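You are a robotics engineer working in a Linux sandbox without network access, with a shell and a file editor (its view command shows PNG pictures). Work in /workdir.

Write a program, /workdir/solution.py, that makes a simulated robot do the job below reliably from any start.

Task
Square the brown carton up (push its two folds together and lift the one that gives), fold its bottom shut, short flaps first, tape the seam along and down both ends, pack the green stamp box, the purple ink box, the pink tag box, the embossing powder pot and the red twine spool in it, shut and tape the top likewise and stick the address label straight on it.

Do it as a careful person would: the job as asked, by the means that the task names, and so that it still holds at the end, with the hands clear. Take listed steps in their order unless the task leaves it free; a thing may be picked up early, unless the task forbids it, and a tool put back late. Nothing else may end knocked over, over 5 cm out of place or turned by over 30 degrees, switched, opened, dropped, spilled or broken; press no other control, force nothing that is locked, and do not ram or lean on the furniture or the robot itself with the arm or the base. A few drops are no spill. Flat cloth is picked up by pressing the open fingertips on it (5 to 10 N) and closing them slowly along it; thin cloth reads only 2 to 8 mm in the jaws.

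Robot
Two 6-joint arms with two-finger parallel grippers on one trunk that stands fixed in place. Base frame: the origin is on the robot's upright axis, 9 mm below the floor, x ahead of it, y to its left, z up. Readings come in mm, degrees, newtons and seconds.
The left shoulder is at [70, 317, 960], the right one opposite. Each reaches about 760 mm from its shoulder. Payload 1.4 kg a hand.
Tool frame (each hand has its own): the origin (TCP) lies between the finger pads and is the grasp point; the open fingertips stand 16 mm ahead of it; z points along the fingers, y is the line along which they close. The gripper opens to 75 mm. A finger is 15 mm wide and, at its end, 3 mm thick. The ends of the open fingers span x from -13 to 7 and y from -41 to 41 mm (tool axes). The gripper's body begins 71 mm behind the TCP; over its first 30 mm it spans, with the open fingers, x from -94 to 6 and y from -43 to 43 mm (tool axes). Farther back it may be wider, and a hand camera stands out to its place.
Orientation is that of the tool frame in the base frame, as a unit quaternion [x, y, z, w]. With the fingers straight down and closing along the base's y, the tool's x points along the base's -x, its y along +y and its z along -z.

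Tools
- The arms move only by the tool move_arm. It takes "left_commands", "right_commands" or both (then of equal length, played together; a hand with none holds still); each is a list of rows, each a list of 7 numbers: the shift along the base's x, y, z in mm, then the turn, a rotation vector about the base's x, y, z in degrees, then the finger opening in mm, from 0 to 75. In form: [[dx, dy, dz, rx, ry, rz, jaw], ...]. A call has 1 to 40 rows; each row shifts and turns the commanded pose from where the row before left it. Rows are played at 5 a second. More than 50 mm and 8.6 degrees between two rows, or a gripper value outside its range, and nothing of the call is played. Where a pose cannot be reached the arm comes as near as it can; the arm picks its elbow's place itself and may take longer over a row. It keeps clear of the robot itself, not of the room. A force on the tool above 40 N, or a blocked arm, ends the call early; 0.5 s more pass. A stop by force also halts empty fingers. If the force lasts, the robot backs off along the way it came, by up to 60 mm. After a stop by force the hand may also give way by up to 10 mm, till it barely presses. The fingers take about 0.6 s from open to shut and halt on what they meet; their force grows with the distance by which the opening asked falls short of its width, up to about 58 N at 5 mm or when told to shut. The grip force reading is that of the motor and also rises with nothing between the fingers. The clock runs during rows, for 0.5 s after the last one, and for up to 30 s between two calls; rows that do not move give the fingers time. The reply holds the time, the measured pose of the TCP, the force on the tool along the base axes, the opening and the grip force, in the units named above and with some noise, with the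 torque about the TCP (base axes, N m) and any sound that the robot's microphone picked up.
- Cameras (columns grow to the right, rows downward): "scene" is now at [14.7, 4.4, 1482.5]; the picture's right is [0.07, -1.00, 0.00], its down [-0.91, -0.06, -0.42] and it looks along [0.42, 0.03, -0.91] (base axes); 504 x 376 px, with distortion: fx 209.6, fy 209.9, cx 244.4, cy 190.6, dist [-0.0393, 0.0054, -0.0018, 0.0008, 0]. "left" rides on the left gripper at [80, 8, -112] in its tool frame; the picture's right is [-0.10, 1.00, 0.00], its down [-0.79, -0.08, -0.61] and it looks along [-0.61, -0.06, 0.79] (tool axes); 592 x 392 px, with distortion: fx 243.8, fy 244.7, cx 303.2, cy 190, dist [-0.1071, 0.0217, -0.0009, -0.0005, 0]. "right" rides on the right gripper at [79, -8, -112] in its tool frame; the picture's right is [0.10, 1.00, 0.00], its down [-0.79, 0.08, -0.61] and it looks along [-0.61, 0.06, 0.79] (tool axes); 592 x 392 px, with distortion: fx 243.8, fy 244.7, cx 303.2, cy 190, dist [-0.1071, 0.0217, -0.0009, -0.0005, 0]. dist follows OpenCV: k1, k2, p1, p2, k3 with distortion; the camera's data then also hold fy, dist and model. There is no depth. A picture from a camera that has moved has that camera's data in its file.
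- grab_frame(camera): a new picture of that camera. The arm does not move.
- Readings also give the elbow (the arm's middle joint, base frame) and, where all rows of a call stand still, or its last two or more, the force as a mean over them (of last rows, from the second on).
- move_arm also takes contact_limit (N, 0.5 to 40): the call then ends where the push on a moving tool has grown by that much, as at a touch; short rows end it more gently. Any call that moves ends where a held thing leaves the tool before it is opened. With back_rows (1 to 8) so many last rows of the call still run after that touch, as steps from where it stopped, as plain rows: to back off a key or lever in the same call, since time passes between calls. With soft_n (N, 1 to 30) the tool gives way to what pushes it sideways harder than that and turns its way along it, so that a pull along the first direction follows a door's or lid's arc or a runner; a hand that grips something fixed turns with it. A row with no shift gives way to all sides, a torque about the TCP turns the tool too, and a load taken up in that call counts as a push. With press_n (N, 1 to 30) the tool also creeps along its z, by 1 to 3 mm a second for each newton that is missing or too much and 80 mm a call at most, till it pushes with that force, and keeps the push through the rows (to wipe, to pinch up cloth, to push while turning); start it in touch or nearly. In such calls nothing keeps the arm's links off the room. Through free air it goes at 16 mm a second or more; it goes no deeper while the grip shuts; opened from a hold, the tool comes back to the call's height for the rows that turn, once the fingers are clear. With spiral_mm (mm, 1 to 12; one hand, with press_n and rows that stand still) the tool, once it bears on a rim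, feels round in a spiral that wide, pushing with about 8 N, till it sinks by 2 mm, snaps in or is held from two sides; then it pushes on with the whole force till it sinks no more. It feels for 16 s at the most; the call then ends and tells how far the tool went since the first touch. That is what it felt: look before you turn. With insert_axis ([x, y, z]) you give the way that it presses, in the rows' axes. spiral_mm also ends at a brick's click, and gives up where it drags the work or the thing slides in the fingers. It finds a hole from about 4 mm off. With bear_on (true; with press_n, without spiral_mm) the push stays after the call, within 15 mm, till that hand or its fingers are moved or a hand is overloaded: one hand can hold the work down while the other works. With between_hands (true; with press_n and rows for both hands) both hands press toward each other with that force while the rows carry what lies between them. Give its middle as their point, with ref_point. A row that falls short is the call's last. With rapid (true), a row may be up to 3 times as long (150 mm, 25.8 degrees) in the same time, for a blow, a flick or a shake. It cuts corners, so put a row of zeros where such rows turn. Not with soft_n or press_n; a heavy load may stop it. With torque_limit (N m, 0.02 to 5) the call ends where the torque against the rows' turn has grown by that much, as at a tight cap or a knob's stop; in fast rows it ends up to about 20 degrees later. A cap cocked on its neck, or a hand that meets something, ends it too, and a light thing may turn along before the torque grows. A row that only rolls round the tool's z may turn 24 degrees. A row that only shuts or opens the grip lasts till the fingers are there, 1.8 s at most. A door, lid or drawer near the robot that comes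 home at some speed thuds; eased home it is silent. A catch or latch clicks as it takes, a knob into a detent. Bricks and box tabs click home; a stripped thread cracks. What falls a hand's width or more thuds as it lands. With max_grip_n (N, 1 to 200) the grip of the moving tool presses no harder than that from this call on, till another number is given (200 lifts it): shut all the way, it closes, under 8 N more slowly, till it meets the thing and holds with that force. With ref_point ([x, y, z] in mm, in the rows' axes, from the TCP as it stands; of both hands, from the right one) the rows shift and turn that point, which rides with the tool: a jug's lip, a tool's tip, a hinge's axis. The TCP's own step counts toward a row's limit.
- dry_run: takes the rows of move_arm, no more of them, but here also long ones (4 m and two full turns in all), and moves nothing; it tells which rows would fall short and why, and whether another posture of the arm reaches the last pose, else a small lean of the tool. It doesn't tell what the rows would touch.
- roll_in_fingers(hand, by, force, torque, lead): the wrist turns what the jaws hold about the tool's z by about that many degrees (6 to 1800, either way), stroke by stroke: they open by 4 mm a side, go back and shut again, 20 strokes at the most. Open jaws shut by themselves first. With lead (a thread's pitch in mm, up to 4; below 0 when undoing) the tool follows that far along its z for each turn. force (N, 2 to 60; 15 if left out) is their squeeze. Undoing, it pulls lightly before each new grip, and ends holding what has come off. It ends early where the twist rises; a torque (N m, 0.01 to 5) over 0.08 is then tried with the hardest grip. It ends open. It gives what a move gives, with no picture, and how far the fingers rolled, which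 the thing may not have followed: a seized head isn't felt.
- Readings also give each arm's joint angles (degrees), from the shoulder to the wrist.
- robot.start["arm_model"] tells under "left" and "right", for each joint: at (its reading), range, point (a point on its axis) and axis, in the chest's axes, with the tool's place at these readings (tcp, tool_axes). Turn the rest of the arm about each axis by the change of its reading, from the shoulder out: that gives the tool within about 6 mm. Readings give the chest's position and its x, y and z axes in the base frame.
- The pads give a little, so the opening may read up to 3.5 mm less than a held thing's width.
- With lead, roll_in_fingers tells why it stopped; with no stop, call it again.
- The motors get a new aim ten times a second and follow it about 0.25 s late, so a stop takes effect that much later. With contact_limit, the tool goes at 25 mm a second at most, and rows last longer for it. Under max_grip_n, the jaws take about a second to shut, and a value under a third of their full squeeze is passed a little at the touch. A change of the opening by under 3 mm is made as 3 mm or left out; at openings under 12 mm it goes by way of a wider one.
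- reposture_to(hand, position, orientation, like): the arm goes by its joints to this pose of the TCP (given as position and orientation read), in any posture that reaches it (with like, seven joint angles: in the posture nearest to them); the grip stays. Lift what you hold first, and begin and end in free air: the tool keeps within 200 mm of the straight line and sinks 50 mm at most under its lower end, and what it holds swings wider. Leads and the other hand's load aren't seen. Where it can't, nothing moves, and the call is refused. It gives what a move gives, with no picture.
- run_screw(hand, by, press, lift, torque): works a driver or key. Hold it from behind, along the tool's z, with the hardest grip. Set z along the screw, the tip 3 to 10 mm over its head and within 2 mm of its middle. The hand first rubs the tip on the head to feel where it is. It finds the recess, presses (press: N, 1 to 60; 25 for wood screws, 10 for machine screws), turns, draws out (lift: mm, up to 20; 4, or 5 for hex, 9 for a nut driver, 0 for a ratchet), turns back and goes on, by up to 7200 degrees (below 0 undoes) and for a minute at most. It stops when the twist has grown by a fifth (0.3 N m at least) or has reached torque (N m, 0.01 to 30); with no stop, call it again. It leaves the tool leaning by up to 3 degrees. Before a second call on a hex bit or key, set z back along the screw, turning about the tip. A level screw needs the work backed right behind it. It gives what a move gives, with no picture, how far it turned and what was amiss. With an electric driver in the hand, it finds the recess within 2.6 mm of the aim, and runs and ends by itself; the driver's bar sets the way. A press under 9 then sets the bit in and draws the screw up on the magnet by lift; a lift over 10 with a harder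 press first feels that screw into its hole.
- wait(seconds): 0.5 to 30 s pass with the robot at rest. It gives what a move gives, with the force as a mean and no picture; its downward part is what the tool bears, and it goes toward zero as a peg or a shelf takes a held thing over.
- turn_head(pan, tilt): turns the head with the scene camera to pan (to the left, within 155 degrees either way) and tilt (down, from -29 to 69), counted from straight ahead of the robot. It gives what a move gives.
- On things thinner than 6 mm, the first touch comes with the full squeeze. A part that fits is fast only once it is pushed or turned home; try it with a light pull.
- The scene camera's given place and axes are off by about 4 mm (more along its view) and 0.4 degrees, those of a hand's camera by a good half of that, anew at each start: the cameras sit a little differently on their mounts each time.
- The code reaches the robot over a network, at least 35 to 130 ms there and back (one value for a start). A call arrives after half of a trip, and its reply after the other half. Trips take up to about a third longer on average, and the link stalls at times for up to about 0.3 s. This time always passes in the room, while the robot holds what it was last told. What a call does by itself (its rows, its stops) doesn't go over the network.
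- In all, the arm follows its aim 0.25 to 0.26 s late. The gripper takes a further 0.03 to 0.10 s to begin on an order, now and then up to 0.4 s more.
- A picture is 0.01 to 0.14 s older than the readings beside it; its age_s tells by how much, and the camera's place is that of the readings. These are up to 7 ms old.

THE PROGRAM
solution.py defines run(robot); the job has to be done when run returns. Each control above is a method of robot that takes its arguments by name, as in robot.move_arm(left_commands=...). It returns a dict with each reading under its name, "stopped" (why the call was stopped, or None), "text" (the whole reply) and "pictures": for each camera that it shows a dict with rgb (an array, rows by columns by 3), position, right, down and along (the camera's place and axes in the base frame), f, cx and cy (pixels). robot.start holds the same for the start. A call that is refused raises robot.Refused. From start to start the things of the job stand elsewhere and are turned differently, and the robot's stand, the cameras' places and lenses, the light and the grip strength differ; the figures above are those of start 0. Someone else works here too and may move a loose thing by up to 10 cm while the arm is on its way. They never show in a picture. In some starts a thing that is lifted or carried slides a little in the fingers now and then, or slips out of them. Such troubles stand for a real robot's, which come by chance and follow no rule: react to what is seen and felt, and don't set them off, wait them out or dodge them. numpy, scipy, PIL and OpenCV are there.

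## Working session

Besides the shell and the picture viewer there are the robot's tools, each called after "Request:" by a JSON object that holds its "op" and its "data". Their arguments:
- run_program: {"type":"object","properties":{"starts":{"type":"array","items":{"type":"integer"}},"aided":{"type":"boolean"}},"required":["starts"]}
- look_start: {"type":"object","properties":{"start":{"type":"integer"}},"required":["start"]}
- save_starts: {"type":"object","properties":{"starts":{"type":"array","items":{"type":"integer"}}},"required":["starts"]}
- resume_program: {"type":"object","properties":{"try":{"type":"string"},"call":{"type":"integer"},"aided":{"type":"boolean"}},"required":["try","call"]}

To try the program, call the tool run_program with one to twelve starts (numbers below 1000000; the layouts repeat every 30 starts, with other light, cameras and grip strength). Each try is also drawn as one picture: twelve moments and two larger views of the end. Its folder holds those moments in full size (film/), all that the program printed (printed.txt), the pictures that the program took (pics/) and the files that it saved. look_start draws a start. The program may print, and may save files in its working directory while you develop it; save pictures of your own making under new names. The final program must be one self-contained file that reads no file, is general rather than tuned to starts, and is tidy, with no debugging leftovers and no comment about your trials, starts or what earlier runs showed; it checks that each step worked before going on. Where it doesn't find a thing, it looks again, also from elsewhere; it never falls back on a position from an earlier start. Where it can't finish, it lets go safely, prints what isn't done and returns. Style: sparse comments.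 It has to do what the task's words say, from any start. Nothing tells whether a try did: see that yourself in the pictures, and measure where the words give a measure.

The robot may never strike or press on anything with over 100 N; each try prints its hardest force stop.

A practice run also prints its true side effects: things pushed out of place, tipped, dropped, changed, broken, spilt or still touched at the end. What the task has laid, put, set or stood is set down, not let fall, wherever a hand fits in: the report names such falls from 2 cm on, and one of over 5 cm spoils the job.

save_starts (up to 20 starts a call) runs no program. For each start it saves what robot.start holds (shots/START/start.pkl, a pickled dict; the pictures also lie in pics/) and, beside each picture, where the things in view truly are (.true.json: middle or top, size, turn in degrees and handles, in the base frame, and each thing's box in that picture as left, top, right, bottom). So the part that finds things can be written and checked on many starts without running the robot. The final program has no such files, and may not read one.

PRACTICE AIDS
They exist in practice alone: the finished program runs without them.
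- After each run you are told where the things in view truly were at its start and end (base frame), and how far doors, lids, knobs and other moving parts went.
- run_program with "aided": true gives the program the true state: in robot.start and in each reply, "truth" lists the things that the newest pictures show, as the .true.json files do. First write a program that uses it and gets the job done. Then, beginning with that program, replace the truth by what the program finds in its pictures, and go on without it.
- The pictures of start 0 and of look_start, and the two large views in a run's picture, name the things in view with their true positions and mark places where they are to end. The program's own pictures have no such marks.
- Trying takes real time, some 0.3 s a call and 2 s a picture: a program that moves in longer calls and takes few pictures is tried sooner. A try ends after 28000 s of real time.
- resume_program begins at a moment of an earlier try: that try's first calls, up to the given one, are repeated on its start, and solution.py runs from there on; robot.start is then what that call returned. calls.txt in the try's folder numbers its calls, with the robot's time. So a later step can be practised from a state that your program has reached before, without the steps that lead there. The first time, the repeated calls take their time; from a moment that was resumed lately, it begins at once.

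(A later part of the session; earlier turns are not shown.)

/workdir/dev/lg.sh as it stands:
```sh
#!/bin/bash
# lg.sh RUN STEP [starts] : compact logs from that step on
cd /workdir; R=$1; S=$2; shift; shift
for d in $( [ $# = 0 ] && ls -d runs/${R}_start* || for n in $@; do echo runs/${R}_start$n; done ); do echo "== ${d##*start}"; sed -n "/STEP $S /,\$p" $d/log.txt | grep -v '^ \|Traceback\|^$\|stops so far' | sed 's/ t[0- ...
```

Request:
{"op": "run_program", "data": {"starts": [13,15,24], "aided": true}}

```text
start 13: the program ran to its end; ended at 188 s after 134 calls; force stops 0; side effects: order board was pushed out of place; picture: runs/050_start13/film.png
truly, at the start (base frame, mm): green stamp box middle [516.0, 579.0, 755.0], turned -13.0 degrees; brown carton inside top [474.0, 161.0, 812.0], turned -77.0 degrees; purple ink box middle [496.0, 493.0, 753.0], turned -13.0 degrees; pink tag box middle [476.0, 406.0, 751.0], turned -13.0 degrees; embossing powder pot middle [586.0, 520.0, 759.0], turned -13.0 degrees; red twine spool middle [565.0, 427.0, 760.0], turned -13.0 degrees; address label middle [623.0, -340.0, 809.0], turned -65.0 degrees; brown carton back bottom flap middle [464.0, 5.0, 745.0], turned to 0.0 degrees (shut 90.0, open 0.0); brown carton right bottom flap middle [474.0, -23.0, 738.0], turned to -0.0 degrees (shut 90.0, open 0.0); brown carton front bottom flap middle [431.0, 151.0, 736.0], turned to 0.0 degrees (shut 90.0, open 0.0); brown carton left bottom flap middle [428.0, 182.0, 742.0], turned to 0.0 degrees (shut 90.0, open 0.0); brown carton back wall middle [550.0, 25.0, 745.0], turned to 178.0 degrees (shut 90.0, open 0.0); brown carton left wall middle [511.0, 200.0, 742.0], turned to 2.0 degrees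 (shut 90.0, open 0.0); red tape gun middle [584.0, -149.0, 763.0], turned 2.0 degrees; brown carton back top flap middle [637.0, 44.0, 745.0], turned to 0.0 degrees (shut 90.0, open 0.0); brown carton front top flap middle [604.0, 190.0, 736.0], turned to 0.0 degrees (shut 90.0, open 0.0)
truly, at the end (base frame, mm): brown carton middle [469.0, 337.0, 736.0], turned -97.0 degrees; green stamp box middle [511.0, 671.0, 755.0], turned -7.0 degrees; brown carton inside top [425.0, 342.0, 812.0], turned -97.0 degrees; purple ink box middle [500.0, 584.0, 753.0], turned -7.0 degrees; pink tag box middle [489.0, 494.0, 751.0], turned -7.0 degrees; embossing powder pot middle [588.0, 616.0, 759.0], turned -8.0 degrees; red twine spool middle [575.0, 524.0, 760.0], turned -7.0 degrees; address label middle [623.0, -340.0, 809.0], turned -65.0 degrees; brown carton back bottom flap middle [368.0, 243.0, 846.0], turned to 0.0 degrees (shut 90.0, open 0.0)
truly, parts that move: brown carton back bottom flap turns from 90 (shut) to 0 (open) degrees: 0 at the start, 0 to 0 on the way, 0 at the end; brown carton right bottom flap turns from 90 (shut) to 0 (open) degrees: -0 at the start, -0 to -0 on the way, -0 at the end; brown carton front bottom flap turns from 90 (shut) to 0 (open) degrees: 0 at the start, 0 to 0.7 on the way, 0.6 at the end; brown carton left bottom flap turns from 90 (shut) to 0 (open) degrees: 0 at the start, 0 to 0.9 on the way, 0.9 at the end; brown carton back wall turns from 90 (shut) to 0 (open) degrees: 178 at the start, 96.4 to 178 on the way, 134.7 at the end; brown carton left wall turns from 90 (shut) to 0 (open) degrees: 2 at the start, 2 to 83.6 on the way, 45.3 at the end; brown carton back top flap turns from 90 (shut) to 0 (open) degrees: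 0 at the start, 0 to 1.4 on the way, 1.4 at the end; brown carton front top flap turns from 90 (shut) to 0 (open) degrees: 0 at the start, 0 to 0.1 on the way, 0 at the end
FAILED 1 134 Failed('the carton is not to be seen')

start 15: the program ran to its end; ended at 497 s after 327 calls; force stops 0; side effects: order board was pushed out of place; picture: runs/050_start15/film.png
truly, at the start (base frame, mm): brown carton middle [489.0, 58.0, 735.0], turned -95.0 degrees; green stamp box middle [513.0, 416.0, 754.0], turned -1.0 degrees; brown carton inside top [444.0, 62.0, 812.0], turned -95.0 degrees; purple ink box middle [512.0, 328.0, 752.0], turned -1.0 degrees; pink tag box middle [511.0, 238.0, 750.0], turned -1.0 degrees; embossing powder pot middle [595.0, 373.0, 758.0], turned -1.0 degrees; red twine spool middle [593.0, 278.0, 759.0], turned -1.0 degrees; address label middle [493.0, -458.0, 808.0], turned -85.0 degrees; brown carton back bottom flap middle [386.0, -83.0, 744.0], turned to 0.0 degrees (shut 90.0, open 0.0); brown carton front bottom flap middle [400.0, 66.0, 735.0], turned to 0.0 degrees (shut 90.0, open 0.0); brown carton left bottom flap middle [407.0, 96.0, 741.0], turned to 0.0 degrees (shut 90.0, open 0.0); brown carton back wall middle [475.0, -91.0, 744.0], turned to 178.0 degrees (shut 90.0, open 0.0); brown carton left wall middle [492.0, 88.0, 741.0], turned to 2.0 degrees (shut 90.0, open 0.0); brown carton back top flap middle [563.0, -100.0, 744.0], turned to 0.0 degrees (shut 90.0, open 0.0); brown carton front top flap middle [577.0, 49.0, 735.0], turned to 0.0 degrees (shut 90.0, open 0.0); red tape gun middle [500.0, -259.0, 762.0], turned -10.0 degrees
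truly, at the end (base frame, mm): brown carton middle [454.0, 217.0, 735.0], turned -83.0 degrees; green stamp box middle [503.0, 564.0, 754.0], turned 2.0 degrees; brown carton inside top [410.0, 212.0, 812.0], turned -83.0 degrees; purple ink box middle [506.0, 476.0, 752.0], turned 1.0 degrees; pink tag box middle [508.0, 386.0, 750.0], turned 2.0 degrees; embossing powder pot middle [587.0, 523.0, 758.0], turned 1.0 degrees; red twine spool middle [589.0, 429.0, 759.0], turned 2.0 degrees; address label middle [493.0, -458.0, 808.0], turned -85.0 degrees
truly, parts that move: brown carton back bottom flap turns from 90 (shut) to 0 (open) degrees: 0 at the start, 0 to 0.1 on the way, 0.1 at the end; brown carton front bottom flap turns from 90 (shut) to 0 (open) degrees: 0 at the start, 0 to 1 on the way, 0.3 at the end; brown carton left bottom flap turns from 90 (shut) to 0 (open) degrees: 0 at the start, -0.1 to 1.5 on the way, 1.5 at the end; brown carton back wall turns from 90 (shut) to 0 (open) degrees: 178 at the start, 88.1 to 178 on the way, 146.7 at the end; brown carton left wall turns from 90 (shut) to 0 (open) degrees: 2 at the start, 2 to 91.9 on the way, 33.3 at the end; brown carton back top flap turns from 90 (shut) to 0 (open) degrees: 0 at the start, -0.1 to 0.1 on the way, -0 at the end; brown carton front top flap turns from 90 (shut) to 0 (open) degrees: 0 at the start, 0 to 1.5 on the way, 0.1 at the end; brown carton left top flap turns from 90 (shut) to 0 (open) degrees: 0 at the start, 0 to 1.6 on the way, 1.6 at the end
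FAILED 1 327 Failed('the carton is not to be seen')

start 24: the program ran to its end; ended at 644 s after 405 calls; force stops 2, the hardest at 40 N; side effects: tape gun was pushed out of place; picture: runs/050_start24/film.png
truly, at the start (base frame, mm): brown carton middle [532.0, 159.0, 743.0], turned -82.0 degrees; green stamp box middle [395.0, 324.0, 762.0], turned 125.0 degrees; brown carton inside top [488.0, 153.0, 820.0], turned -82.0 degrees; purple ink box middle [467.0, 375.0, 760.0], turned 125.0 degrees; pink tag box middle [540.0, 428.0, 758.0], turned 125.0 degrees; embossing powder pot middle [382.0, 415.0, 766.0], turned 125.0 degrees; red twine spool middle [459.0, 471.0, 767.0], turned 125.0 degrees; address label middle [668.0, -333.0, 816.0], turned -83.0 degrees; order goods board middle [449.0, 407.0, 746.0], turned 125.0 degrees; brown carton back bottom flap middle [464.0, -2.0, 752.0], turned to 0.0 degrees (shut 90.0, open 0.0); brown carton left bottom flap middle [443.0, 177.0, 749.0], turned to 0.0 degrees (shut 90.0, open 0.0); brown carton front bottom flap middle [444.0, 147.0, 743.0], turned to 0.0 degrees (shut 90.0, open 0.0); brown carton back wall middle [552.0, 10.0, 752.0], turned to 178.0 degrees (shut 90.0, open 0.0); brown carton left wall middle [528.0, 189.0, 749.0], turned to 2.0 degrees (shut 90.0, open 0.0); brown carton left top flap middle [612.0, 200.0, 749.0], turned to 0.0 degrees (shut 90.0, open 0.0); red tape gun middle [606.0, -149.0, 770.0], turned 4.0 degrees
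truly, at the end (base frame, mm): green stamp box middle [395.0, 324.0, 762.0], turned 125.0 degrees; brown carton inside top [382.0, 37.0, 820.0], turned -80.0 degrees; purple ink box middle [467.0, 375.0, 760.0], turned 125.0 degrees; pink tag box middle [540.0, 428.0, 758.0], turned 125.0 degrees; embossing powder pot middle [382.0, 415.0, 766.0], turned 125.0 degrees; red twine spool middle [459.0, 471.0, 767.0], turned 125.0 degrees; address label middle [668.0, -333.0, 816.0], turned -83.0 degrees; brown carton left wall middle [421.0, 74.0, 751.0], turned to 2.9 degrees (shut 90.0, open 0.0); brown carton left bottom flap middle [337.0, 60.0, 751.0], turned to -0.2 degrees (shut 90.0, open 0.0); brown carton right wall middle [457.0, -133.0, 747.0], turned to 2.9 degrees (shut 90.0, open 0.0); brown carton right bottom flap middle [374.0, -147.0, 747.0], turned to 0.8 degrees (shut 90.0, open 0.0); brown carton front bottom flap middle [339.0, 29.0, 743.0], turned to 0.5 degrees (shut 90.0, open 0.0); brown carton back wall middle [452.0, -103.0, 754.0], turned to 177.1 degrees (shut 90.0, open 0.0); brown carton back bottom flap middle [365.0, -118.0, 755.0], turned to -0.5 degrees (shut 90.0, open 0.0); brown carton left top flap middle [504.0, 89.0, 751.0], turned to -0.1 degrees (shut 90.0, open 0.0); brown carton front top flap middle [513.0, 60.0, 743.0], turned to 0.4 degrees (shut 90.0, open 0.0)
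truly, parts that move: brown carton back bottom flap turns from 90 (shut) to 0 (open) degrees: 0 at the start, -0.8 to 0 on the way, -0.5 at the end; brown carton left bottom flap turns from 90 (shut) to 0 (open) degrees: 0 at the start, -0.2 to 0 on the way, -0.2 at the end; brown carton front bottom flap turns from 90 (shut) to 0 (open) degrees: 0 at the start, 0 to 0.5 on the way, 0.5 at the end; brown carton back wall turns from 90 (shut) to 0 (open) degrees: 178 at the start, 154.4 to 178 on the way, 177.1 at the end; brown carton left wall turns from 90 (shut) to 0 (open) degrees: 2 at the start, 2 to 25.6 on the way, 2.9 at the end; brown carton left top flap turns from 90 (shut) to 0 (open) degrees: 0 at the start, -0.1 to 0 on the way, -0.1 at the end; brown carton front top flap turns from 90 (shut) to 0 (open) degrees: 0 at the start, 0 to 0.7 on the way, 0.4 at the end; brown carton right bottom flap turns from 90 (shut) to 0 (open) degrees: -0 at the start, -0 to 1.1 on the way, 0.8 at the end
reached 2 405 643.5
```

```bash
cd /workdir && dev/lg.sh 050 0 | grep '==\|set\|FAIL\|Fail\|!!\|NO'
```

```text
== 13
92 set (35, 0, 35, 6) [-1.4 -1.4] w4.6 -0.3,0.3 9:23 12:23 15:24 18:26 21:30 24:35 27:47 ANG 20.90
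109 set (35, 0, 35, 8) [-1.3 -1.4] w7.2 1.1,-0.1 9:20 12:22 15:23 18:25 21:30 24:37 27:67 ANG 33.60
117 NO 0.18 [476.6 226.1 733.5 -96.7] [427.0, 342.0, 812.0] -97 LW=36
124 NO 0.33 [476.6 226.1 733.5 -96.7] [425.0, 342.0, 812.0] -97 
129 NO 0.31 [476.6 226.1 733.5 -96.7] [425.0, 342.0, 812.0] -97 
134 NO 0.34 [476.6 226.1 733.5 -96.7] [425.0, 342.0, 812.0] -97 
<run_path>.Failed: the carton is not to be seen
== 15
83 set (35, 0, 35, 6) [0.3 -0.3] w4.3 -0.9,-1.0 9:19 12:22 15:24 18:25 21:28 24:34 27:36 ANG 16.40
100 set (35, 0, 35, 8) [0.1 -0.3] w6.7 -0.9,-0.4 9:22 12:25 15:26 18:30 21:34 24:36 27:45 ANG 21.00
116 set (35, 0, 35, 10) [0 -0.3] w8.6 -0.6,-0.3 9:23 12:25 15:27 18:30 21:35 24:43 ANG 20.20
132 set (35, 0, 35, 12) [-0 0.1] w11.8 -0.4,-0.8 9:24 12:29 15:31 18:34 21:37 24:55 ANG 25.50
158 set (35, 0, 35, 14) [0.2 -0.6] w12.7 0.5,-0.5 9:22 12:28 15:30 18:33 21:37 24:51 ANG 24.70
174 set (25, 0, 35, 10) [0 -0.4] w8.9 -0.5,-0.5 9:23 12:26 15:27 18:31 21:35 24:51 ANG 23.70
190 set (45, 0, 35, 10) [0.1 -0.1] w8.9 -0.8,-0.4 9:23 12:26 15:30 18:32 21:36 24:45 ANG 21.40
206 set (35, 3, 35, 10) [0.7 -0.3] w8.6 -0.7,-0.7 9:24 12:25 15:28 18:29 21:36 24:48 ANG 22.80
232 set (45, 0, 45, 4) [0 -0.5] w3.4 -0.6,-0.6 9:22 12:25 15:29 18:34 21:41 24:61 ANG 27.90
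244 set (45, 0, 45, 6) [-0 -0.5] w5.8 -0.7,-0.6 9:19 12:30 SLIP ANG 27.50
259 set (45, 0, 45, 8) [0 -0.5] w7.4 -1.1,-0.9 9:21 12:29 15:32 18:40 21:57 ANG 26.80
275 set (35, 0, 25, 14) [0.3 -0.8] w12.5 -1.1,-0.4 9:22 12:29 15:31 18:33 21:39 24:51 ANG 25.80
290 set (35, 0, 25, 17) [0.2 -0.4] w15.6 -0.9,-0.7 9:23 12:28 15:32 18:34 21:45 ANG 22.10
306 set (45, 0, 35, 8) [0 -0.8] w7.7 -0.9,-0.1 9:20 12:26 15:30 18:33 21:40 24:67 SLIP ANG 91.90
310 NO 0.35 [466.7 95.9 726.6 -78] [410.0, 212.0, 812.0] -83 LT=1 LW=33
317 NO 0.23 [466.7 95.9 726.6 -78] [410.0, 212.0, 812.0] -83 
322 NO 0.26 [466.7 95.9 726.6 -78] [410.0, 212.0, 812.0] -83 
327 NO 0.21 [466.7 95.9 726.6 -78] [410.0, 212.0, 812.0] -83 
<run_path>.Failed: the carton is not to be seen
== 24
63 NO 0.38 [537.6 84.9 738.5 -81.8] [488.0, 153.0, 820.0] -82 LW=2
100 set (35, 0, 35, 6) [1.3 1.5] w4.6 -0.9,-0.2 9:22 12:26 15:26 18:26 21:30 24:33 27:40 ANG 19.40
127 set (35, 0, 35, 8) [0.8 -0.3] w6.6 1.4,-0.4 9:21 12:23 15:25 18:28 21:30 24:37 27:44 ANG 20.60
143 set (35, 0, 35, 10) [1 0.8] w8.8 -0.4,0.9 9:24 12:28 15:30 18:34 21:40 24:46 ANG 22.20
146 !! {'stopped': 'stopped in row 11 (right hand): the force on the tool passed its limit at 40 N (the readings are from after the stop); the command
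159 set (35, 0, 35, 12) [0.6 -0.2] w11.9 -0.6,3.3 9:23 12:27 15:30 18:32 21:39 24:45 ANG 21.40
196 set (35, 0, 35, 14) [1 -0.4] w15.5 1.0,-0.3 9:19 12:21 15:21 18:22 21:24 24:27 27:27 ANG 10.30
213 set (25, 0, 35, 10) [0.9 -0.4] w8.5 -0.5,-0.4 9:17 12:18 15:22 18:25 21:27 24:33 27:35 ANG 17.10
230 set (45, 0, 35, 10) [0.7 -0.1] w8.5 -0.1,-0.7 9:19 12:22 15:25 18:26 21:29 24:32 27:37 ANG 18.00
247 set (35, 3, 35, 10) [1.3 -0.5] w8.7 -0.2,-0.3 9:18 12:21 15:21 18:26 21:33 24:39 27:47 ANG 22.10
263 set (45, 0, 45, 4) [0.6 -0.2] w3.2 -0.4,-1.1 9:22 12:26 15:30 18:33 21:39 24:51 ANG 23.00
266 !! {'stopped': 'stopped in row 11 (right hand): the force on the tool passed its limit at 40 N (the readings are from after the stop); the command
279 set (45, 0, 45, 6) [0.4 -0.2] w5.3 -0.4,-0.6 9:22 12:26 15:32 18:37 21:40 24:53 ANG 25.60
294 set (45, 0, 45, 8) [0.5 -0.1] w7.3 -0.7,-0.5 9:23 12:26 15:30 18:37 21:48 ANG 23.30
311 set (35, 0, 25, 14) [0.7 -0.2] w12.4 -0.4,-0.6 9:22 12:24 15:26 18:28 21:31 24:33 27:40 ANG 19.90
327 set (35, 0, 25, 17) [0.6 -0.4] w15.6 -0.6,0.5 9:24 12:28 15:30 18:32 21:35 24:42 ANG 20.30
343 set (45, 0, 35, 8) [0.5 -0.4] w7.0 -0.6,-0.3 9:22 12:26 15:31 18:33 21:36 24:46 ANG 23.20
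359 set (25, 0, 35, 8) [0.9 -0.1] w6.8 -0.2,-0.4 9:24 12:27 15:31 18:33 21:38 24:44 ANG 21.40
385 set (45, 0, 35, 12) [0.6 -0.1] w10.9 -0.4,-0.3 9:25 12:29 15:32 18:34 21:39 24:49 ANG 23.20
401 set (25, 3, 35, 10) [1.3 -0.5] w8.8 0.0,-0.2 9:23 12:27 15:30 18:32 21:37 24:43 ANG 21.50
```

```bash
cd /workdir && wc src/*.py && cat src/c_bot.py
```

```text
  123   334  2513 src/a_base.py
  123   956  6368 src/b_kin.py
  208  1190  9856 src/c_bot.py
  181  1104  9243 src/d_calib.py
  215  1451 11565 src/e_fit.py
  104   630  4630 src/f_things.py
  138   842  6945 src/g_bench.py
  305  2012 16034 src/h_square.py
    6    25   263 src/z_job.py
 1403  8544 67417 total
# ---------------------------------------------------------------- motion

STIFFNESS = np.radians(vec(80, 80, 80, 10, 10, 10))
NO_FORCE = np.zeros(3)
FRICTION = vec(0.12, 0.3, 0.28, 0.25, 0.25, 0.22)
FLEX = vec(0.03, 0.035, 0.025, 0.31, 0.7, 0.3)
BACKLASH = -vec(0.12, 0.02, 0, 0.01, 0.02, 0.01)


def detour(start, end, room, spread, wanted):
    """A short path that keeps the room wanted, or as much as its ends allow; and what it lacks of that."""
    s = np.linspace(0, 1, 21)
    bends = np.array([np.interp(s, (0, 0.25, 0.75, 1), shape) for shape in ((0, 1, 0, 0), (0, 0, 1, 0))]).T
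    line = start + s[:, None] * (end - start)
    direct = room(line[None])[0]
    need = np.minimum(wanted, np.minimum(direct[0] + 2 * wanted * s, direct[-1] + 2 * wanted * (1 - s)))
    best, lack, random = np.zeros((2, len(start))), need - direct, np.random.default_rng(0)
    for scale in (1, 1, 0.6, 0.4, 0.25, 0.15) if lack.max() > 0.15 * wanted else ():
        tries = best + scale * np.linspace(0, 1.3, 90)[:, None, None] * random.normal(0, spread, (90,) + best.shape)
        paths = line + bends @ tries
        lacks = np.maximum(need - room(paths), 0)
        i = (dot(lacks, lacks) + 20 * norm(np.diff(paths, axis=1) / spread).sum(1)).argmin()
        best, lack = tries[i], lacks[i]
    return line + bends @ best, lack.max()


def apart(balls, others):
    a, b = balls[..., :3], np.swapaxes(others[..., :3], -1, -2)
    squared = dot(a, a)[..., None] + (b * b).sum(-2)[..., None, :] - 2 * a @ b
    return (np.sqrt(abs(squared)) - balls[..., 3:] - others[..., None, :, 3]).min((-1, -2))


def clearance(balls, solids):
    return np.min([solid.gap(balls).min(-1) for solid in solids], 0)


class Arm:
    """The joints are springs: a force is made by aiming beyond the pose wanted."""

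    def __init__(self, start, name):
        self.name, self.side = name, 1 if name == "left" else -1
        self.kin, self.told = Kinematics(start, name), Kinematics(start, name)
        self.offset, self.trim, self.sense = np.zeros((3, 6))
        self.mount = np.eye(4)
        self.jaw = np.clip(start[name + "_width"], 0, 75)
        self.release()
        self.read(start)
        self.camera = inv(self.reading) @ camera_pose(start["pictures"][name])
        self.resync()

    def release(self):
        self.point, self.load, self.held = TIP, (TIP, 0), None

    def read(self, reply):
        self.q = self.kin.angles(reply[self.name + "_joint angles"])
        self.reading = pose(reply[self.name + "_position"],
                            Rotation.from_quat(reply[self.name + "_orientation"]).as_matrix())
        self.width = reply[self.name + "_width"]

    def resync(self):
        self.force = NO_FORCE
        self.sent, self.goal = self.reading, self.pose
        self.track = self.kin.solve(self.goal)[0]

    def effort(self, q, force):
        return self.kin.torque(q, self.point, force) + self.kin.torque(q, self.load[0], self.load[1] * Z)

    def misreading(self, q, effort, sense):
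        return self.offset + BACKLASH * sense - FLEX * (self.kin.weight(q) + effort)

    @property
    def pose(self):
        true = self.q + self.misreading(self.q, self.effort(self.q, self.force), self.sense)
        return self.kin.fk(true) @ inv(self.told.fk(self.q)) @ self.reading

    @property
    def tip(self):
        return apply(self.pose, self.point)

    def bearing(self, p):
        return azimuth(np.asarray(p)[:2] - self.kin.base[:2])

    def balls(self, bare=False):
        return self.kin.balls(self.kin.solve(self.pose)[0], self.width, None if bare else self.held)

    def mirrored(self, q):
        return vec(*q) * (-self.side, 1, 1, 1, -self.side, -self.side)

    def room(self, q, solids, other=None, jaw=None):
        """Millimetres between the arm in these postures and the solids or the other arm's balls."""
        balls = self.kin.balls(q, self.jaw if jaw is None else jaw, self.held)[..., 6:, :]
        return np.minimum(clearance(balls, solids), np.inf if other is None else apart(balls, other) - 10)

    def command(self, T, force):
        """The pose to send so that the tool comes to rest at T, pushing with this force."""
        kin = self.kin
        q = kin.solve(kin.nearest(T, self.point))[0]
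        self.sense = np.clip(self.sense + (q - self.track) / 0.15, -1, 1)
        self.track = q
        effort = self.effort(q, force)
        aim = q - self.misreading(q, effort, self.sense) + effort / STIFFNESS + FRICTION * self.sense + self.trim
        low = np.maximum(kin.low + 0.5, (-180, -180, 20, -180, -180, -180))
        return self.told.fk(np.clip(aim, low, kin.high - 0.5))


class Bot:
    def __init__(self, robot):
        self.robot = robot
        self.arms = self.left, self.right = Arm(robot.start, "left"), Arm(robot.start, "right")
        self.mount = np.eye(4)
        self.heard = ""

    def call(self, name, **arguments):
        try:
            reply = getattr(self.robot, name)(**arguments)
        except self.robot.Refused as refusal:
            raise Failed(f"{name} was refused: {refusal}")
        if "left_position" in reply:
            for arm in self.arms:
                arm.read(reply)
        self.heard += str(reply.get("heard", ""))
        return reply

    def move(self, paths, speed=35, turn=6.5, jaw=None, **options):
        """Plays waypoints (a pose, or a pose and a force) for one arm or both. False if it ended early."""
        length = max(map(len, paths.values()))
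        ways = {}
        for arm, path in paths.items():
            way = [(arm.goal, arm.force)] + [w if isinstance(w, tuple) else (w, NO_FORCE) for w in path]
            ways[arm] = way + way[-1:] * (length + 1 - len(way))
            arm.jaw = arm.jaw if jaw is None else jaw
        rows = []
        for i in range(length):
            legs = {arm: way[i] + way[i + 1] for arm, way in ways.items()}
            n = math.ceil(max(max(norm(B[:3, 3] - A[:3, 3]) / speed, norm(turn_between(A, B)) / turn,
                                  norm(g - f) / 2.5, 1) for A, f, B, g in legs.values()) - 0.01)
            for s in np.arange(1, n + 1) / n:
                for arm, (A, f, B, g) in legs.items():
                    arm.goal, arm.force = blend(A, B, s, arm.point), f + s * (g - f)
                rows += self.rows_to({arm: arm.command(arm.goal, arm.force) for arm in legs})
        for i in range(0, len(rows), 40):
            reply = self.call("move_arm", **options,
                              **{arm.name + "_commands": [row[arm] for row in rows[i:i + 40]] for arm in paths})
            if reply["stopped"] or "as far as the arm can" in reply["text"] or "would meet" in reply["text"]:
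                for arm in paths:
                    arm.resync()
                return False
        return True

    @staticmethod
    def rows_to(commands):
        steps = {arm: np.r_[T[:3, 3] - arm.sent[:3, 3], turn_between(arm.sent, T)] for arm, T in commands.items()}
        n = math.ceil(max(max(norm(step[:3]) / 49, norm(step[3:]) / 8.5, 0.5) for step in steps.values()))
        for arm, T in commands.items():
            arm.sent = T
        return [{arm: [*map(float, step / n), float(arm.jaw)] for arm, step in steps.items()}] * n

    def go(self, arm, *path, **options):
        return self.move({arm: path}, **options)

    def both(self, path_of, **options):
        return self.move({arm: path_of(arm) for arm in self.arms}, **options)

    def grip(self, arm, jaw, **options):
        self.go(arm, *[(arm.goal, arm.force)] * 2, jaw=jaw, **options)
        return arm.width

    def settle(self, *arms, times=2):
        """Takes out what friction and load leave between the goal and the pose reached."""
        for _ in range(times):
            for arm in arms:
                miss = arm.track - arm.kin.solve(arm.pose)[0]
                beyond = miss * arm.sense < 0
                arm.trim = arm.trim + np.where(beyond, miss - np.clip(miss, -FRICTION, FRICTION), miss)
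                arm.sense = np.where(beyond & (abs(miss) > 0.12), np.sign(miss), arm.sense)
            self.move({arm: [arm.goal] for arm in arms})

    def travel(self, goals, solids, jaw=None):
        """Moves one arm or both to free poses, by the joints and around what is in the way."""
        def room(q):
            limits = np.minimum(q - arm.kin.low, arm.kin.high - q).min(-1)
            return np.minimum(arm.room(q, solids, other), 10 * np.minimum(limits, q[..., 2] - 28))

        plans = []
        for order in itertools.permutations(goals):
            paths, worst = {}, 0
            other = next((arm.balls() for arm in self.arms if arm not in goals), None)
            for arm in order:
                end = arm.kin.solve(arm.kin.nearest(goals[arm], arm.point))[0]
                paths[arm], lack = detour(arm.track, end, room, vec(10, 14, 18, 18, 14, 20), 25)
                other, worst = arm.kin.balls(paths[arm], arm.jaw, arm.held), max(worst, lack)
            plans.append((worst, paths))
            if worst < 8:
                break
        worst, paths = min(plans, key=lambda plan: plan[0])
        if worst > 24:
            raise Failed("there is no free way for the arm")
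        ways = {arm: arm.kin.fk(path) for arm, path in paths.items()}
        rows = np.max([[max(norm(B[:3, 3] - A[:3, 3]) / 42, norm(turn_between(A, B)) / 7.5, 1e-3) for A, B in zip(way, way[1:])]
                       for way in ways.values()], 0)
        pace = np.r_[0.4, np.ones(int(rows.sum())), 0.5, 0.2]
        stops = np.interp(pace.cumsum() / pace.sum(), np.r_[0, rows.cumsum() / rows.sum()], range(21))
        for arm in paths:
            arm.trim = 0 * arm.trim
        return self.move({arm: list(arm.kin.fk(np.array([np.interp(stops, range(21), q) for q in path.T]).T))
                          for arm, path in paths.items()}, 49, 8.5, jaw)
```

```bash
cd /workdir && cat src/h_square.py src/z_job.py
```

```text
# ---------------------------------------------------------------- handling the carton

FOLD = 180
FLAT_RIM = np.vstack([grid((-126, 126), range(-180, 181, 30), [10], [6]), grid(range(-100, 101, 25), (-180, 180), [10], [6])])
FLAT_FOLDS = grid([0], (-FOLD, FOLD), [0], [0])


def lack(room, wanted):
    return np.maximum(wanted - room, 0) ** 2


def leaning(arm, y, z, lean=35):
    return tip_at((0, y, z), rot(X, -arm.side * lean) @ DOWN)


def slanted(az, pitch):
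    """Fingers pointing along az and down by pitch, the camera above them."""
    return rot(Z, az) @ rot(Y, pitch - 90) @ DOWN


def level(arm, az, dip):
    """Fingers pointing along az and down by dip, one above the other, the camera on the arm's inner side."""
    return rot(Z, az) @ axes(rot(Y, dip) @ X, -arm.side * Y)


def against(arm, p, normal):
    """The fingertips on an upright wall."""
    bearing = arm.bearing(p)
    inward = np.interp(-arm.side * wrap(azimuth(normal) - bearing), (-10, 55, 125), (12, 32, 68))
    return tip_at(p, level(arm, bearing - arm.side * inward, 13))


class Handling(Bench):
    def choose_station(self):
        """The work place: near both arms, with room to turn the carton; its x halves the angle between the arms."""
        spots = grid(range(380, 600, 5), range(-200, 360, 5), [self.table + 10], [134])
        cost = lack(clearance(spots[:, None], self.obstacles(self.carton)), 25)
        cost += lack(self.depth(spots), 125) + lack(spots[:, 0], 440)
        x, y, z, _ = spots[(cost + norm(spots[:, :2] - (455, 15)) ** 2 / 100).argmin()]
        self.station = frame(x, y, z, np.mean([arm.bearing((x, y)) for arm in self.arms]))

    def across(self):
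        """The carton's frame with y along its length and x away from the robot."""
        F = turned(self.carton.frame, 90)
        return F if F[:3, 0] @ self.station[:3, 0] > 0 else turned(F, 180)

    def slide_at(self, F):
        """How far the left fold is to travel while the carton opens."""
        return np.clip(75 - dot(self.station[:3, 3] - F[..., :3, 3], F[..., :3, 1]), 0, 130)

    def lay_out(self):
        """Drags the flat carton to where both hands have room at its folds."""
        def frames(places):
            return frame(places[..., 0], places[..., 1], self.table, places[..., 2])

        def room(places):
            F = frames(places)
            return np.minimum(clearance(carried(F, FLAT_RIM), solids), self.depth(F[..., :3, 3]) - 60)

        solids, (x, y, _) = self.obstacles(self.carton), self.station[:3, 3]
        for _ in range(8):
            here = vec(*self.carton.values[:2], wrap(self.carton.values[3] + 90))
            places = np.vstack([here, grid(x + np.arange(-90, 70, 15), y + np.arange(-140, 210, 7), range(-24, 33, 4))])
            F, wanted = frames(places), np.where(np.arange(len(places)), 12, 4)
            tube = F[:, :3, 3] + (75 - self.slide_at(F))[:, None] * F[:, :3, 1]
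            cost = (norm(tube - self.station[:3, 3]) / 20) ** 2 + ((places[:, 2] - heading(self.station)) / 6) ** 2
            cost += lack(room(places), wanted - 6) + lack(self.depth(carried(F, FLAT_FOLDS)).min(-1) - 60, wanted)
            for arm in self.arms:
                q, margin = arm.kin.solve(F @ leaning(arm, arm.side * (FOLD + 6), 2))
                cost += lack(arm.room(q, solids, jaw=0), wanted) + lack(2 * margin, wanted + 4)
                cost += lack((tube + 110 * arm.side * F[:, :3, 1])[:, 0] - 375, wanted)
            if cost[0] < cost.min() + 10:
                return
            path = detour(here, places[cost.argmin()], room, vec(30, 30, 8), 10)[0]
            self.drag(frames(path[:1 + math.ceil(20 / (1 + abs(path[-1, 2] - here[2]) // 55))]))
        raise Failed("the flat carton does not slide into place")

    def drag(self, path):
        def press(arm, F, up=0):
            p = apply(F, arm.side * spot + (11 + up) * Z)
            return tip_at(p, slanted(arm.bearing(p), 78))

        def stroke(arm):
            poses = [press(arm, F) for F in path]
            pulls = [2.5 * unit(apply(B, TIP) - apply(A, TIP) + 1e-3) for A, B in zip(poses, poses[1:])]
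            return [(T, pull - 6 * Z) for T, pull in zip(poses[:1] + poses + poses[-1:], [0] + pulls + [pulls[-1], 0])]

        flat = self.carton
        spot = rot(Z, heading(self.station) - heading(path[len(path) // 2])) @ (92 * Y)
        self.approach(flat, lambda: {arm: press(arm, turned(flat.frame, 90), 60) for arm in self.arms})
        if norm(flat.values[:2] - path[0][:2, 3]) < 12:
            self.both(lambda arm: [press(arm, path[0])], speed=15)
            self.both(stroke, speed=10)
            self.both(lambda arm: [press(arm, path[-1]), press(arm, path[-1], 90)], speed=20)
            flat.values = vec(*path[-1][:3, 3], heading(path[-1]) - 90)
            self.find(flat)

    def pinch_folds(self, F, height):
        """Sets the left tip on the table and the right one a little higher, against the folds; gives the table's height."""
        def at(arm, out, z, force=0):
            down = 3 * Z if arm is self.left and force else 0
            return F @ leaning(arm, arm.side * (FOLD + 3 + out), z), -arm.side * force * F[:3, 1] - down

        self.both(lambda arm: [at(arm, 7, 15)], speed=15)
        self.settle(*self.arms, times=1)
        self.both(lambda arm: [(at(arm, 7, 0)[0], -3 * Z)] * 2, speed=5)
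        floor = {arm: arm.tip[2] - self.table for arm in self.arms}
        aim = {self.left: floor[self.left], self.right: floor[self.right] + height}
        for _ in range(6):
            self.both(lambda arm: [at(arm, 6, floor[arm]), at(arm, 6, aim[arm])] + [at(arm, 0, aim[arm], f) for f in (0.1, 1.5, 3)], speed=3)
            miss = self.right.tip[2] - self.table - floor[self.right] - height
            log("  pinch", vec(*floor.values()), miss, apply(inv(F), self.left.tip), apply(inv(F), self.right.tip))
            if abs(miss) < 0.7:
                break
            aim[self.right] -= np.clip(miss, -3, 3)
        return floor

    def raise_fold(self, height):
        """Pushes the folds together, lifts the one that gives and bends the creases past square."""
        def hands(angle, squeeze):
            s, c = sincos(angle)
            shift = slide * (1 - max(c, 0))
            inward, around = np.interp(angle, (30, 75, 90, 100, 140), (0, 5, 6, 10, 4)), np.interp(angle, (10, 50), (0, 3.5))
            push = vec(0, squeeze + inward * c + around * s, around * c - inward * s)
            brace = vec(0, -push[1] - min(shift / 4, 2), -3)
            return {left: (F @ leaning(left, ends[0] - shift, floor[left], np.interp(angle, (40, 90), (35, 45))), F[:3, :3] @ brace),
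                    right: (F @ leaning(right, ends[1] + 150 * (1 - c) - shift, floor[right] + height - 5 + 150 * s,
                                        np.interp(angle, (90, 140), (35, 25))), F[:3, :3] @ push)}

        def play(stages, arms=self.arms):
            self.move({arm: [hands(*stage)[arm] for stage in stages] for arm in arms})
            log("  raise", stages[-1], apply(inv(F), left.tip), apply(inv(F), right.tip))
            return norm(left.tip - right.tip)

        left, right = self.arms
        self.approach(self.carton, lambda: {arm: self.across() @ leaning(arm, arm.side * (FOLD + 10), 60) for arm in self.arms})
        F = self.across()
        F[2, 3] = self.table
        floor, slide = self.pinch_folds(F, height), self.slide_at(F)
        ends = [apply(inv(F), arm.tip)[1] for arm in self.arms]
        start = list(np.linspace((2, 5), (8.5, 26), 9))
        rise = [(a, np.interp(a, (10, 14, 20, 40, 60), (20, 12, 6, 2, 0.5))) for a in (*range(10, 30, 2), *range(30, 91, 4))]
        opened = ends[0] - ends[1] > 359 and play(start) > 345 and 315 < play(rise[:15]) < 350
        if opened:
            play(rise[15:])
            play([(92, 0), (96, 0)], [right])
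            self.go(left, *[F @ leaning(left, ends[0] - slide + out, up, 45) for out, up in ((0, 5), (15, 40), (85, 150), (130, 220))], speed=25)
            play([(a, 0) for a in (*range(100, 149, 4), 148)], [right])
            play([(a, 0) for a in range(140, 95, -6)], [right])
            self.go(right, shifted(right.goal, 10 * (Z - 2 * F[:3, 1])), shifted(right.goal, 60 * (Z - F[:3, 1])), speed=10)
            self.replace_carton(Carton((*apply(F, (0, ends[0] - slide - 108, 0)), heading(F) - 90)))
        else:
            for arm in self.arms:
                arm.goal = arm.pose
            self.both(lambda arm: [arm.goal, shifted(arm.goal, 80 * Z)], speed=12)
        self.find(self.carton)
        return opened

    def replace_carton(self, carton):
        self.things[self.things.index(self.carton)] = carton
        self.carton = carton

    def square(self):
        self.choose_station()
        for height in 6.5, 7.5, 5.5, 6.5, 8.2, 4.8:
            self.lay_out()
            if self.raise_fold(height):
                return
        raise Failed("the fold does not rise")

    def clamp(self, half, path_of, force=5):
        """Presses a fingertip on each of two opposite walls and carries the point between them through some frames."""
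        def at(arm, F, out=0, up=0, f=0):
            inward = -arm.side * F[:3, 1]
            return against(arm, F[:3, 3] - (half + 2 + out) * inward + up * Z, inward), f * inward

        self.approach(self.carton, lambda: {arm: at(arm, path_of()[0], 45, 25)[0] for arm in self.arms}, "scene")
        path = path_of()
        self.both(lambda arm: [at(arm, path[0], 14)], speed=18)
        self.both(lambda arm: [at(arm, path[0], f=f) for f in (0, 1.5, 3, force)], speed=5)
        self.both(lambda arm: [at(arm, F, f=force) for F in path], speed=11, turn=3.2)
        log("  clamp", *[apply(inv(path[-1]), arm.tip) for arm in self.arms])
        self.both(lambda arm: [at(arm, path[-1], f=f) for f in (force, 3, 1.5, 0)] + [at(arm, path[-1], 20), at(arm, path[-1], 45, 25)], speed=12)

    def roll(self, grip, edge, beyond):
        """Tips the carton over its far edge, so that its middle, that far beyond the edge, ends at the station."""
        def path():
            A, B = self.across() @ pose(edge * X), self.station @ pose(-beyond * X)
            return [blend(A, B, min(a / 40, 1), 0 * X) @ pose(rot(Y, a) @ vec(grip[0] - edge, 0, grip[1])) for a in range(0, 91, 5)]

        self.clamp(HALF_LENGTH + BOARD / 2, path)
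        self.carton.values[:5] = *self.station[:3, 3], heading(self.station) + 90, 0

    def stand_up(self):
        self.roll((-36, 88), 125, 78)
        self.carton.lying = False
        self.find(self.carton)

    def face(self, seam, place=None, slack=(10, 3.5)):
        """Turns and slides the standing carton till its seam has this heading and its middle this place."""
        def path():
            now = carton.values[3]
            left = seam - now
            start = wrap(now - heading(self.station) + np.clip(left, -90, 90) / 2, 90) - np.clip(left, -90, 90) / 2
            start = start if abs(start) <= 50 else wrap(start, 90)
            self.planned = np.clip(start + left, -50, 50) - start
            A = frame(*carton.values[:2], carton.rim - 24, heading(self.station) + start)
            B = frame(*place[:2], carton.rim - 24, heading(A) + self.planned)
            return [A] + [shifted(blend(A, B, s), 3 * Z) for s in np.linspace(0, 1, 9)] + [B]

        carton, place = self.carton, self.station[:3, 3] if place is None else place
        for _ in range(7):
            if norm(carton.values[:2] - place[:2]) < slack[0] and abs(seam - carton.values[3]) < slack[1]:
                return
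            on_ends = abs(wrap(heading(path()[0]) - carton.values[3], 180)) > 45
            self.clamp((HALF_LENGTH if on_ends else HALF_WIDTH) + BOARD / 2, path)
            carton.values[:4] = *place[:2], self.table, carton.values[3] + self.planned
            self.find(carton, "scene")
        raise Failed("the carton does not turn into place")

    def rim_frame(self):
        F = self.across()
        F[2, 3] = self.carton.rim
        return F

    def flap_toward(self, way):
        return round((azimuth(way) - self.carton.values[3]) / 90) % 4

    def fold_short_flaps(self):
        def at(arm, angle, off=0, force=0):
            s, c = sincos(angle)
            F, normal = self.rim_frame(), vec(0, arm.side * c, s)
            p = vec(-6, arm.side * (104 - 55 * s), 55 * c - 3) + (4 + off) * normal
            return F @ tip_at(p, rot(X, -15 * arm.side) @ rot(Y, -16) @ DOWN), -force * F[:3, :3] @ normal

        def now(arm):
            return self.carton.flaps[self.flap_toward(arm.side * self.station[:3, 1])]

        def stroke(arm):
            there = [at(arm, a, 0, np.interp(a - now(arm), (0, 45), (0, 4.5))) for a in np.linspace(now(arm), 130, 14)]
            return there + there[-1:] + [at(arm, a, 0, (a - 65) / 18) for a in (115, 100, 85, 65)]

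        for _ in range(3):
            self.face_robot()
            self.approach(self.carton, lambda: {arm: at(arm, now(arm), 35)[0] for arm in self.arms}, "scene")
            self.both(lambda arm: [at(arm, now(arm), 8)] + stroke(arm), speed=14)
            self.both(lambda arm: [shifted(arm.goal, 80 * Z + 60 * arm.side * self.station[:3, 1])], speed=25)
            self.carton.flaps[::2] = 67
            self.find(self.carton, loose=range(4))
            if self.carton.flaps[::2].min() > 57:
                return
        raise Failed("the short flaps do not stay folded")

    def face_robot(self):
        yaw = self.carton.values[3]
        self.face(yaw + wrap(heading(self.station) + 90 - yaw, 180), slack=(25, 8))

    def fold_long_flap(self, far):
        """Presses the flap's corner down with the right hand's flank; True if it went down."""
        def at(angle, up=0, force=0):
            s, c = sincos(angle)
            r = np.interp(angle, (50, 90), (76, 70))
            p = (76 - r * s, -105, r * c + 9 + up) if far else (r * s - 88, -105, r * c + 11 + up)
            return F @ tip_at(p, level(right, 70, 12), right.point), -force * Z

        right, F = self.right, self.rim_frame()
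        i = self.flap_toward(F[:3, 0] * (1 if far else -1))
        now, right.point = self.carton.flaps[i], TIP - (22 if far else 30) * Z
        self.reach({right: at(now, 30)[0]}, 0)
        self.go(right, at(now, 8), at(now), at(now, 0, 7),
                *[at(a, 0, np.interp(a, (0, 15, 40, 70), (7, 10, 10, 6))) for a in np.linspace(now, 90, 18)], speed=10)
        down = right.tip[2] < self.carton.rim + 35
        log("  long", apply(inv(F), right.tip))
        self.go(right, *[at(a, 4) for a in np.linspace(90, 30, 8)], at(20, 35), speed=15)
        right.point, self.carton.flaps[i] = TIP, 42 if down else now
        return down

    def fold_flaps(self):
        def holder(z):
            F, (s, _) = self.rim_frame(), sincos(carton.flaps)
            gap = FLAP / 2 * (s[2] - s[0]) * carton.frame[:3, 0]
            return shifted(F @ tip_at((-28, 0, z), slanted(0, 72)), gap)

        carton, left = self.carton, self.left
        self.fold_short_flaps()
        for _ in range(4):
            self.face_robot()
            far = self.flap_toward(self.station[:3, 0])
            if carton.flaps[far] < 32:
                self.approach(carton, lambda: {left: holder(110), self.right: self.rim_frame() @ tip_at((60, -170, 125), level(self.right, 70, 12))})
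                self.go(left, holder(45), speed=20, jaw=75)
                self.settle(left)
                self.go(left, (holder(-8), -3 * Z), speed=10)
                log("  holder", apply(inv(self.rim_frame()), left.tip))
                done = self.fold_long_flap(True)
                self.go(left, holder(110), shifted(holder(130), 150 * self.station[:3, 1]), speed=18)
            if carton.flaps[far] >= 32:
                self.find(carton, loose=range(4))
                self.fold_long_flap(False)
            self.find(carton, loose=range(4))
            if carton.flaps[1::2].min() >= 32:
                return
        raise Failed("the long flaps do not stay folded")


class Job(Handling):
    def steps(self):
        return [("look at the bench", self.survey),
                ("square the carton up", self.square),
                ("stand it bottom up", self.stand_up),
                ("fold its bottom shut", self.fold_flaps)]
```

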